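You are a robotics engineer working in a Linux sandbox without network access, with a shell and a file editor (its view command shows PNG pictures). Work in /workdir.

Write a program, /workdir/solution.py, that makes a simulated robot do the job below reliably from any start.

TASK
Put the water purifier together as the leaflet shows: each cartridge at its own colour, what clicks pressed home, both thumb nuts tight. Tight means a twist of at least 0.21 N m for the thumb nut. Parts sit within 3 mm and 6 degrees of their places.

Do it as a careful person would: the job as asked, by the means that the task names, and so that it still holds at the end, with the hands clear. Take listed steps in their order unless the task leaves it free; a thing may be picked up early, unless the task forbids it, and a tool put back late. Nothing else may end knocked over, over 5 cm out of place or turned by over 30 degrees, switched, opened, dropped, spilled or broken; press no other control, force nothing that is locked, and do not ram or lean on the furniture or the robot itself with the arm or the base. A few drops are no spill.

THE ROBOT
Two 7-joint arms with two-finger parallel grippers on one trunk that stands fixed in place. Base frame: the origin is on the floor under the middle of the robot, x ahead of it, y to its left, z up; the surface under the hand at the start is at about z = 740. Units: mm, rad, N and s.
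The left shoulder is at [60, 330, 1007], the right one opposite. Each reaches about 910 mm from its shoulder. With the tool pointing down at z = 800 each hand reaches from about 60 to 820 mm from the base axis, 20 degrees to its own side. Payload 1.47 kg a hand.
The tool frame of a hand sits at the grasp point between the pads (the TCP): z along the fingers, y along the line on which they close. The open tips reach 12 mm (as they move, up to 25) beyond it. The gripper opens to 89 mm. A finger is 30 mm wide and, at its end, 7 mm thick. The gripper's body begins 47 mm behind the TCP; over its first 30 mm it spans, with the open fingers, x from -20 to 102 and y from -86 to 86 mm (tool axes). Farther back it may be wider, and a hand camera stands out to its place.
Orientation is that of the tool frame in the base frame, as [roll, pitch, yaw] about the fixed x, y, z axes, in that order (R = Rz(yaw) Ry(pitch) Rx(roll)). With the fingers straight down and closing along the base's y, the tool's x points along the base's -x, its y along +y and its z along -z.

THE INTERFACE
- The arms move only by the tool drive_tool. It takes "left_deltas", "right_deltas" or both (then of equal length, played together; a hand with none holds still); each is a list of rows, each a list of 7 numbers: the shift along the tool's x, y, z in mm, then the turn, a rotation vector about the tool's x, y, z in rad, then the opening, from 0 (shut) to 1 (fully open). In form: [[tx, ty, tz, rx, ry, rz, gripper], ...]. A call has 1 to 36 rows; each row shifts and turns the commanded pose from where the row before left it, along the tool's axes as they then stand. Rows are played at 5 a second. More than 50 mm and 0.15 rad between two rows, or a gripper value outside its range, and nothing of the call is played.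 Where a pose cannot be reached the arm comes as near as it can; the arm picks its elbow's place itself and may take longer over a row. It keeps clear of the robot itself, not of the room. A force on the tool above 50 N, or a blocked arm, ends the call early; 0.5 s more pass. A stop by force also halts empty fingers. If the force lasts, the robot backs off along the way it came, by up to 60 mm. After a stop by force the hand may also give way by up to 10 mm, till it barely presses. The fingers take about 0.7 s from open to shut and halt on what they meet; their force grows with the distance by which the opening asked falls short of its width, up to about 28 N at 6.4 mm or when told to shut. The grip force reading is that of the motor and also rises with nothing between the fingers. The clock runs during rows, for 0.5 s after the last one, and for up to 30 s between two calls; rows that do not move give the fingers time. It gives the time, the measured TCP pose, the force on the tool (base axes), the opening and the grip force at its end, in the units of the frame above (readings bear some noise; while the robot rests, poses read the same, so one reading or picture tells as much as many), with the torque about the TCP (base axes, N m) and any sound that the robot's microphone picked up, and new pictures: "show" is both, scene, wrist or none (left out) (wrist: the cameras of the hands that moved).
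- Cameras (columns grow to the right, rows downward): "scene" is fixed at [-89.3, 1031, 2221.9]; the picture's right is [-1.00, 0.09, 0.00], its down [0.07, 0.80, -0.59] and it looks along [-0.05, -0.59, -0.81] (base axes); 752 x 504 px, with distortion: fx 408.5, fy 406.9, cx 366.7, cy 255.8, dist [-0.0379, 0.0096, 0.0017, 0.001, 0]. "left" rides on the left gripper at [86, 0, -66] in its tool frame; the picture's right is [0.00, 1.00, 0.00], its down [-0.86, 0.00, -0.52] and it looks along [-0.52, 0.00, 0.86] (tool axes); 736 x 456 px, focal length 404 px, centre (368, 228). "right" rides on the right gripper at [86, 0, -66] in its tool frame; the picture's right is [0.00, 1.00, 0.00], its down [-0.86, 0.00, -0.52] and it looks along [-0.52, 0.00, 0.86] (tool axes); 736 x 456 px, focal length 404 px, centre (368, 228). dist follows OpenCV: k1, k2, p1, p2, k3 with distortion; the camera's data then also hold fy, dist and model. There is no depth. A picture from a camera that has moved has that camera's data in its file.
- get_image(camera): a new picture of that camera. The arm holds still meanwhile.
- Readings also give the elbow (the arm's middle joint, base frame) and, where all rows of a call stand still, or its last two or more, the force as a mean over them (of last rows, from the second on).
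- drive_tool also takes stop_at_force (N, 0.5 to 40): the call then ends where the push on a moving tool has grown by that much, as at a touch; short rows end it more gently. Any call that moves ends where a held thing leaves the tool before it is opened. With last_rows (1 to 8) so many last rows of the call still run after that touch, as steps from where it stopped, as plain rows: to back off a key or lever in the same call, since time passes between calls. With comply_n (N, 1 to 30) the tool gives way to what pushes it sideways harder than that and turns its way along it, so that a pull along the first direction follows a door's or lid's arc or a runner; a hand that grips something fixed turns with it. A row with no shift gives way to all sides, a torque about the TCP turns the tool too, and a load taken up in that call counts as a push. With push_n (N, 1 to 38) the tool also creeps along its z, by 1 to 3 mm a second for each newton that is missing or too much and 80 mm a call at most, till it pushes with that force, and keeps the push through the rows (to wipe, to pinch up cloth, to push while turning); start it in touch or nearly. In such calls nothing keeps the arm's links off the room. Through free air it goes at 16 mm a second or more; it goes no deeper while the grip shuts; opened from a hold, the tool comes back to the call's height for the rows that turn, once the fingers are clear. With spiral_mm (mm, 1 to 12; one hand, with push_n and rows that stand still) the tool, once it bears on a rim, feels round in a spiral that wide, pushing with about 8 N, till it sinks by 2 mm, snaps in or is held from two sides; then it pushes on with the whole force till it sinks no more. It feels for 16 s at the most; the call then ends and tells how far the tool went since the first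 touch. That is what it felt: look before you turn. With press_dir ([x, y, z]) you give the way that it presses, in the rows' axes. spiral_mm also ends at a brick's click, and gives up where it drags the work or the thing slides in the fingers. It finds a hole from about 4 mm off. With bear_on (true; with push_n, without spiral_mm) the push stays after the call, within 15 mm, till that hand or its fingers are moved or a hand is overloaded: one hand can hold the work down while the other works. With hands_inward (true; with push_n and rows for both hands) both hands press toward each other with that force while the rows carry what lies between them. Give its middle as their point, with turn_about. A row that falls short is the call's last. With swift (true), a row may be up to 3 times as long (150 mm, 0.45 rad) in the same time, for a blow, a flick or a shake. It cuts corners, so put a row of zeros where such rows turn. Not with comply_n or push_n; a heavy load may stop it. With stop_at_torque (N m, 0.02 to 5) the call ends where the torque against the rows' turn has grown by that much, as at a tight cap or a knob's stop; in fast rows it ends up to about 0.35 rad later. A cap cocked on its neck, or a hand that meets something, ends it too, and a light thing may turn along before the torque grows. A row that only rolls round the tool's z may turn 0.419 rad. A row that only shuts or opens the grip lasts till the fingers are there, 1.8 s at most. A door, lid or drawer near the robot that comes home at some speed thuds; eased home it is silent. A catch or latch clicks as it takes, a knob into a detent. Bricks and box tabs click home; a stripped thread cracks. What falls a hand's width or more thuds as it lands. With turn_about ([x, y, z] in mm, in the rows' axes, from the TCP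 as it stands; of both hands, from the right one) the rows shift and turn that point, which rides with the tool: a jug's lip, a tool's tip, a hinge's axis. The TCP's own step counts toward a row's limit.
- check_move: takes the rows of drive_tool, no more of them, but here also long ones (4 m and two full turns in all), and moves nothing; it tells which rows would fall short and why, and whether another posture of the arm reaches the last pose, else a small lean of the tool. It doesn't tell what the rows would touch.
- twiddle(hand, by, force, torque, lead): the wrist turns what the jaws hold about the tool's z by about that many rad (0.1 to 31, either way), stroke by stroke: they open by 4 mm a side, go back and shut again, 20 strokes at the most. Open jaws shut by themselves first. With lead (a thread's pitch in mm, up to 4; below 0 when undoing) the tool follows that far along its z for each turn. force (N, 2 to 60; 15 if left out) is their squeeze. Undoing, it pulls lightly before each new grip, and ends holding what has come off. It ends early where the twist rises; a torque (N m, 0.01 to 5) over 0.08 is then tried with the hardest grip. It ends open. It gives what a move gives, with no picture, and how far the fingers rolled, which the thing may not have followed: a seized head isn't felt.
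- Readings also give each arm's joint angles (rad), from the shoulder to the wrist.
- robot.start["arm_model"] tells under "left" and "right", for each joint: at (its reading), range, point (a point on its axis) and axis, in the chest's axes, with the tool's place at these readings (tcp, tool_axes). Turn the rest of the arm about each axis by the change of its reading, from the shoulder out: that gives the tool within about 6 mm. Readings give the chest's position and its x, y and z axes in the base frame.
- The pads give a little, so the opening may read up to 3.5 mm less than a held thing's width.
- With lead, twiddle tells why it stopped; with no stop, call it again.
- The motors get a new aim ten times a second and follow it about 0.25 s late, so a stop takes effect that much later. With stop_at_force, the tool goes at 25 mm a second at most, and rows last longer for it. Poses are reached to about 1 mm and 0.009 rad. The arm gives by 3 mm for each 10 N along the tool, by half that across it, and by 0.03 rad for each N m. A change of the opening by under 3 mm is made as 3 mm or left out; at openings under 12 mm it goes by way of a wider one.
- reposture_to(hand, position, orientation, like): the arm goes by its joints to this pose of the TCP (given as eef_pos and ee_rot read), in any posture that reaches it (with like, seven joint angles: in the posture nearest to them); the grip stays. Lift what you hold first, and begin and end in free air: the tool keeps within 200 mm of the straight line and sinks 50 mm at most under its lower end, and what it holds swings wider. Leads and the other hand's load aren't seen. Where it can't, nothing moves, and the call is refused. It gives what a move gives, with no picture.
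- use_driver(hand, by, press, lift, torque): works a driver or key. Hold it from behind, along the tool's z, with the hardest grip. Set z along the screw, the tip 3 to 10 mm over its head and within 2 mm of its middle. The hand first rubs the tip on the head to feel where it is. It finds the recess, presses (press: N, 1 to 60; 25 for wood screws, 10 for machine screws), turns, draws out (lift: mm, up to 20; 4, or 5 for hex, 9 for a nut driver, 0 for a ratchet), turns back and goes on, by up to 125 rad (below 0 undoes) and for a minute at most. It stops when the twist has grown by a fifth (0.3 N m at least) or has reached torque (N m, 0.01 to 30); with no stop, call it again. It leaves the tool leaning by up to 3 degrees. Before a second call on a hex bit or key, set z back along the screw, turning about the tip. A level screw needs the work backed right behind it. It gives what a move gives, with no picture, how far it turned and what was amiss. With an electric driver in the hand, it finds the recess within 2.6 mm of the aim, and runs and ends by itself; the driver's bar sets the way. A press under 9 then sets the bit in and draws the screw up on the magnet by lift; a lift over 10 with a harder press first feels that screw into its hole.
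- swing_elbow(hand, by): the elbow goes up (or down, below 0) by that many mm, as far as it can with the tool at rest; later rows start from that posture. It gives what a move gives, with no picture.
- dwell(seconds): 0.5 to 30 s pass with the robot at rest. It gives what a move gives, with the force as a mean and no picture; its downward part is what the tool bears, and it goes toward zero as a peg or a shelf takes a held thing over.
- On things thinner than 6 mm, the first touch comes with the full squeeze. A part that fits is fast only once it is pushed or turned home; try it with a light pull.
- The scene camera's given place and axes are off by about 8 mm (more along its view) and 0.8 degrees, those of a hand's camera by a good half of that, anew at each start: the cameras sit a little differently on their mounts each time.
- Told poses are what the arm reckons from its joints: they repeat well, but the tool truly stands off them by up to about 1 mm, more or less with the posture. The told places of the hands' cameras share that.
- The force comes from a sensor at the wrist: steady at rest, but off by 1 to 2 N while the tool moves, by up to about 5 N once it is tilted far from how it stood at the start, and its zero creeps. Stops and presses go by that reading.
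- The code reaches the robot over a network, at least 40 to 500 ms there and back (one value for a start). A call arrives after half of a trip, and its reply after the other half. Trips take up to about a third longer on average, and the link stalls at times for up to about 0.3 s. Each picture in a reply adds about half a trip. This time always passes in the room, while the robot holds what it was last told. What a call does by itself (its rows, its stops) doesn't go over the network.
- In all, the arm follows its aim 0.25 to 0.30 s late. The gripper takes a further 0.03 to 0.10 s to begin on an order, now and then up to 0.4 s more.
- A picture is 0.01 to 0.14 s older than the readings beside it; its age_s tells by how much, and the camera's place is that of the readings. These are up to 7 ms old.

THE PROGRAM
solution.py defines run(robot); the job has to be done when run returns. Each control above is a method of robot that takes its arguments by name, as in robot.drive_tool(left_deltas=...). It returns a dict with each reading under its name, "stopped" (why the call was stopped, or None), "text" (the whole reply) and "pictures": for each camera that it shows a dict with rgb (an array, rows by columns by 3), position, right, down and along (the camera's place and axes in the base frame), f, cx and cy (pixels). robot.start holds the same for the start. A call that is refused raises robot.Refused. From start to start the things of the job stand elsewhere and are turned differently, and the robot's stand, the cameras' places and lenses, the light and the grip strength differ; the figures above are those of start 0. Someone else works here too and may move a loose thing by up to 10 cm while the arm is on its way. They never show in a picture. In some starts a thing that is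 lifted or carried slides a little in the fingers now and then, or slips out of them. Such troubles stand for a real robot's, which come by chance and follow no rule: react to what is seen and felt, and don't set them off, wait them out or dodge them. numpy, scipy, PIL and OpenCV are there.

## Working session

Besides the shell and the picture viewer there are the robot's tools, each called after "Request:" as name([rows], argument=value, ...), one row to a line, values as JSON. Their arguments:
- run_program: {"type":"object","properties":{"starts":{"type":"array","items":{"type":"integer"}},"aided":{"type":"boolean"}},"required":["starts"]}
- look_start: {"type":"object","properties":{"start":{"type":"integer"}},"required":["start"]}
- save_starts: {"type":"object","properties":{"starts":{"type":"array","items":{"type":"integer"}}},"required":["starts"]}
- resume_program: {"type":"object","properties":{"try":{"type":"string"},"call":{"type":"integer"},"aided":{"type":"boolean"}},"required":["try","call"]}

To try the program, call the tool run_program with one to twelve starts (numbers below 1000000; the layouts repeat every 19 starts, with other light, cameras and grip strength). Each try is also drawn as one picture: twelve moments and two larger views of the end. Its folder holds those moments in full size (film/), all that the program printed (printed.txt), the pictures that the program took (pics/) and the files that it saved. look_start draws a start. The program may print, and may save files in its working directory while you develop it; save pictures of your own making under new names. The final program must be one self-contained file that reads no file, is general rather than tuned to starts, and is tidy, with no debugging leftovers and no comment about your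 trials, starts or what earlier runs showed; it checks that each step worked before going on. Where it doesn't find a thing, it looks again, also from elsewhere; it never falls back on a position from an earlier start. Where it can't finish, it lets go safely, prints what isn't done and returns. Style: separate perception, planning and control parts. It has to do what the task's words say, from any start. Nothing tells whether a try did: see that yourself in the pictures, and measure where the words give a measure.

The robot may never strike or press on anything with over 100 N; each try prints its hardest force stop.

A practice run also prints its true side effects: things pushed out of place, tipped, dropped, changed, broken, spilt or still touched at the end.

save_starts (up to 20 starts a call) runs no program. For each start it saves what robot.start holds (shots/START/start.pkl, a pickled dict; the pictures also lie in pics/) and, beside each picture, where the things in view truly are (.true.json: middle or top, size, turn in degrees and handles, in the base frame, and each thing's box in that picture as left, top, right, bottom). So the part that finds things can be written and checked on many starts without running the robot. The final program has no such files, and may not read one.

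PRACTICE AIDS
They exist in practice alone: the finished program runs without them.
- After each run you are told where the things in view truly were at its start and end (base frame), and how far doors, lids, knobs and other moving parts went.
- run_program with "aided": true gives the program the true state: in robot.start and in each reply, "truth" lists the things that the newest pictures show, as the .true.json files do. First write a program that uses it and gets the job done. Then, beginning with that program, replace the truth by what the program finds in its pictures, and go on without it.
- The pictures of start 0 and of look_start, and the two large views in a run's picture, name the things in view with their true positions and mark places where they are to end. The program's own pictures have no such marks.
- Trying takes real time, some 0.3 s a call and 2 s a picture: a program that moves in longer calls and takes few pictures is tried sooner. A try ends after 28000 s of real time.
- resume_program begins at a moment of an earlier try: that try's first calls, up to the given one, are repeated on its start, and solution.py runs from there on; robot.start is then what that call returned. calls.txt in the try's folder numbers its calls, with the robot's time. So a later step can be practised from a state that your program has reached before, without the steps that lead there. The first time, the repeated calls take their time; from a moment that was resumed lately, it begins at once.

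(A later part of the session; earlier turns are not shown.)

View /tmp/final_check2.png

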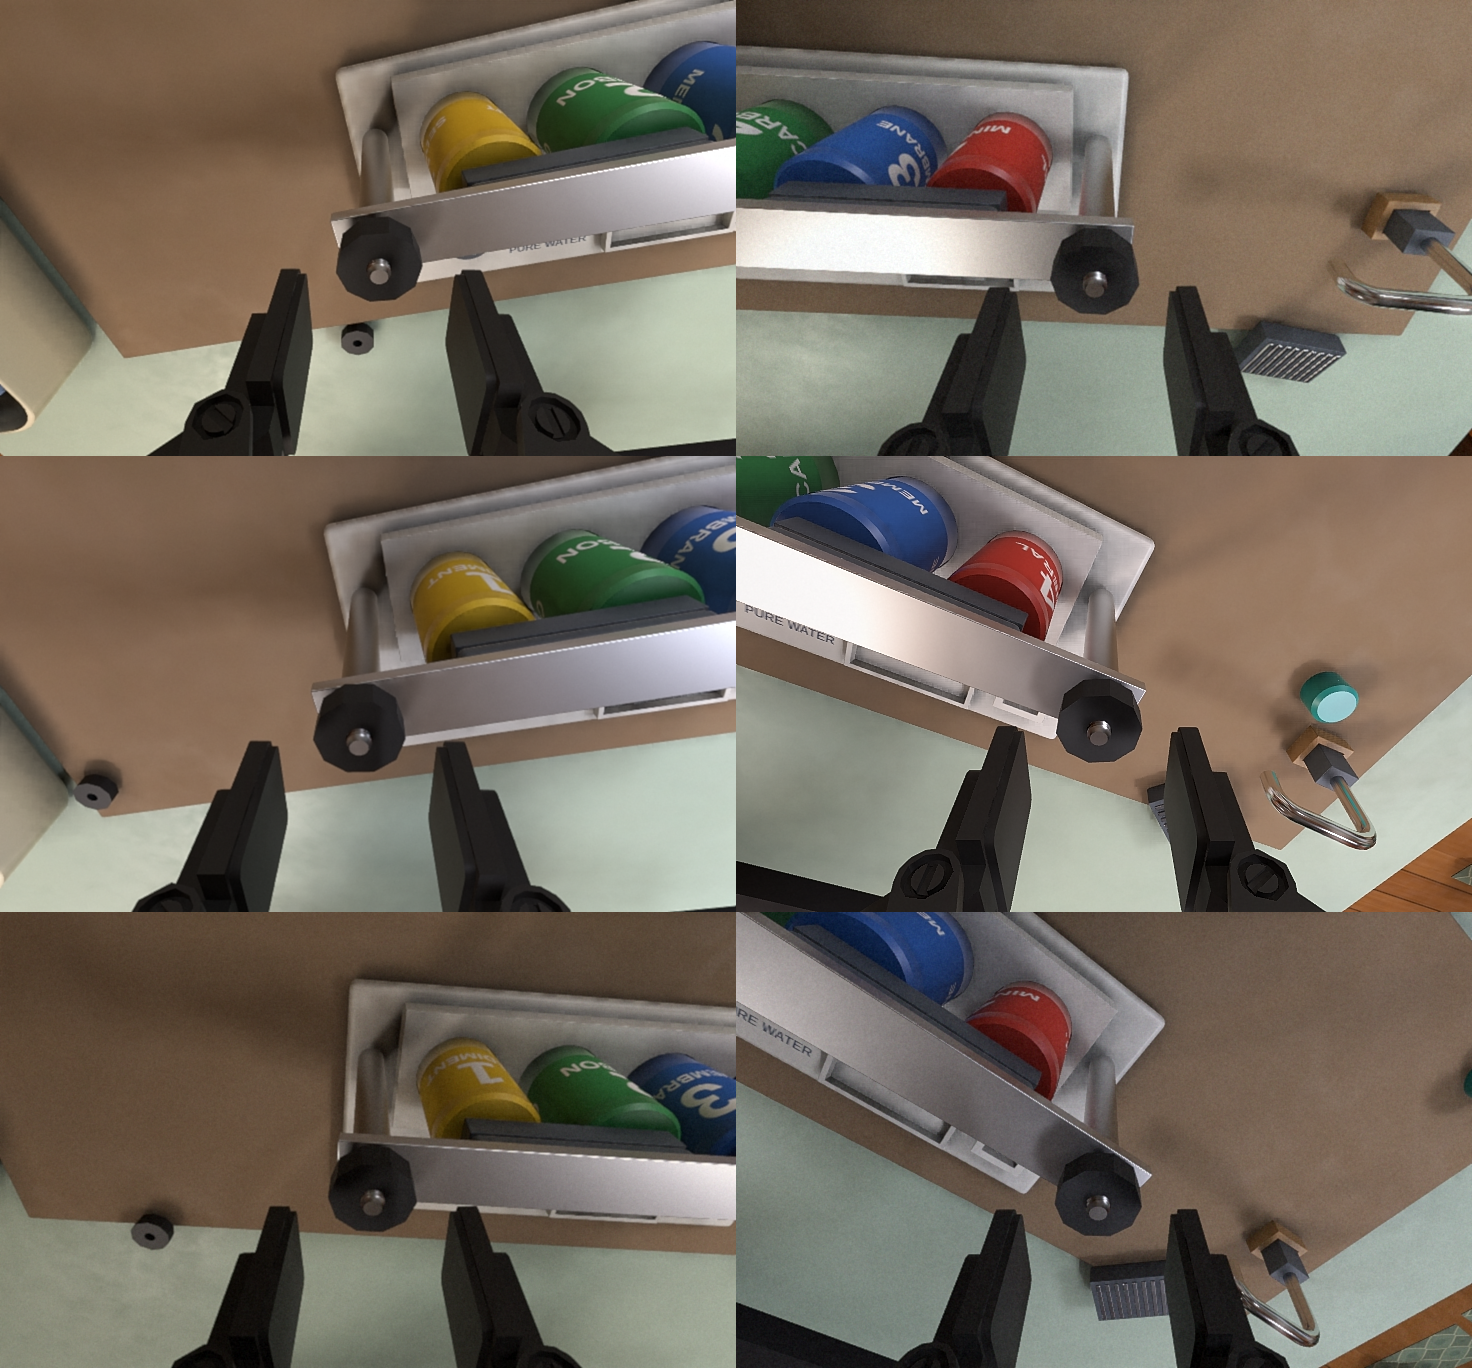

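```bash
cd /workdir; cmp solution.py runs/038_start60/solution.py && echo "identical to the tested file"; python lint.py; python -m py_compile solution.py && echo compiles; grep -n -i "open(\|pickle\|truth\|imwrite\|\.save(\|debug\|start [0-9]" solution.py; sed -n 2215,2275p solution.py; sed -n 2340,2393p solution.py
```

```text
identical to the tested file
once: ['run']
attrs never read: set()
2393 lines; >120: []
compiles
1829:    def open(self, width):
1927:            hand.open(FULL_OPENING if self.is_free(hand) else hand.asked)
1932:        hand.open(FULL_OPENING)
2022:            hand.open(opening)
2024:        hand.open(opening)
2095:        hand.open(hand.width + 10)
2222:        hand.open(NUT_OPENING)
2238:            hand.open(NUT_OPENING)
2249:        hand.open(NUT_OPENING)
2303:                hand.open(hand.width + 10)
    def tighten(self, slot):
        scene, part = self.scene, slot.part
        found = self.planner.twisting(place(part.pose, 3 * EZ))
        if found is None:
            raise Mishap("no hand reaches the thumb nut")
        side, tool, posture = found
        hand = self.hands[side]
        hand.open(NUT_OPENING)
        self.travel(hand, backed(tool, TWIST_BACK), posture)
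        view, offset = hand.look(), tool[:3, 3] - part.pose[:3, 3]
        scene.track_base(view)
        guess = scene.track(part, view, (0.5, 0.5, 5, 0.02, 0.02, 0.02))
        if not scene.recognised(NUT, guess):
            part.lose()
            return
        home = scene.home_for(part, slot)
        left = np.clip(guess.pose[2, 3] - home[2, 3], 0, slot.thread + 2)
        tool = frame(home[:3, 3] + offset + left * EZ, tool[:3, :3])
        hand.glide(backed(tool, 18))
        if hand.glide(tool, 4, stop_at_force=6):
            raise Mishap("a finger met something on its way to the thumb nut")
        sense = np.sign(hand.arm.axes[6] @ hand.arm.tool[:3, 2])
        for _ in range(16):
            hand.open(NUT_OPENING)
            self.roll(hand, -WRIST_RANGE - sense * hand.joints[6])
            hand.shut()
            if not hand.holds(NUT_WIDTH):
                raise Mishap("the fingers did not close on the thumb nut")
            stroke = WRIST_RANGE - sense * hand.joints[6]
            sink = min(stroke * PITCH / (2 * np.pi), max(0, hand.pose[2, 3] - home[2, 3] - offset[2]))
            if self.roll(hand, stroke, sink, stop_at_torque=0.13) and self.snug(hand, sense):
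                break
        else:
            raise Mishap("the thumb nut does not come tight")
        hand.open(NUT_OPENING)
        hand.glide(backed(hand.pose, TWIST_BACK), 15)
        part.pose = home
        guess = scene.track(part, hand.look(), (0.5, 0.5, 5, 0.02, 0.02, 0.02))
        slot.tight = guess.pose[2, 3] - home[2, 3] < 2.5

    @staticmethod
    def roll(hand, angle, sink=0.0, **options):
        count = int(np.ceil(abs(angle) / 0.4))
        return count > 0 and hand.play(np.tile([0, 0, sink, 0, 0, angle], (count, 1)) / count, **options)

    def snug(self, hand, sense):
        """Turns on in small steps. Tells whether the twist has reached what is wanted."""
        while sense * hand.joints[6] < WRIST_RANGE + 0.15:
            twist = hand.reading("wrist_torque") @ -hand.pose[:3, 2]
            if twist >= TIGHT:
                return True
            self.roll(hand, np.clip(TIGHT - twist, 0.05, 0.2))
        return False

    # ---- The whole job

    def recover(self):
        """Frees the hands after a mishap; a part that is still held is set down."""
        for hand in self.hands.values():
            if hand.part is not None and hand.holds(hand.part_width):
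                with contextlib.suppress(Mishap):
                part.doubt()
                part.misses = 0
            raise Mishap(f"no way to take the {parts[0].kind.name}")

    def review(self):
        """Looks the purifier over. Tells whether every part is still in its place."""
        for hand in self.hands.values():
            views = self.survey_side(hand, BASE_LOOKS[:1])
            if views and self.scene.track_base(views[0]):
                self.scene.audit(views)
                self.scene.inspect(views)
        return not self.open_slots()

    def do(self):
        """Works until all is done or too much has gone wrong."""
        mishaps = 0
        for _ in range(MOST_MOVES):
            try:
                if not self.steps:
                    self.survey()
                elif self.open_slots():
                    self.advance(self.open_slots())
                elif self.review():
                    return
            except Mishap as mishap:
                print("Setback:", mishap)
                mishaps += 1
                if mishaps > (MOST_MISHAPS if self.steps else 2):
                    return
                self.recover()
                self.scene.base_doubtful |= isinstance(mishap, Obstacle)

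    def finish(self):
        """Gets the hands clear and tells what is left to do."""
        self.recover()
        for hand in self.hands.values():
            with contextlib.suppress(Mishap):
                self.park(hand)
        slots = [slot for step in self.steps for slot in step]
        left = [f"fit the {slot.kind.name}" for slot in slots if slot.part is None]
        left += ["tighten the thumb nut" for slot in slots if slot.thread and not slot.tight]
        if not slots:
            print("Not done: the kit was not made out, so nothing is fitted.")
        else:
            print("Not done: " + ", ".join(left) + "." if left else "The purifier is put together.")


def run(robot):
    job = Job(robot)
    try:
        job.do()
    finally:
        job.finish()
```

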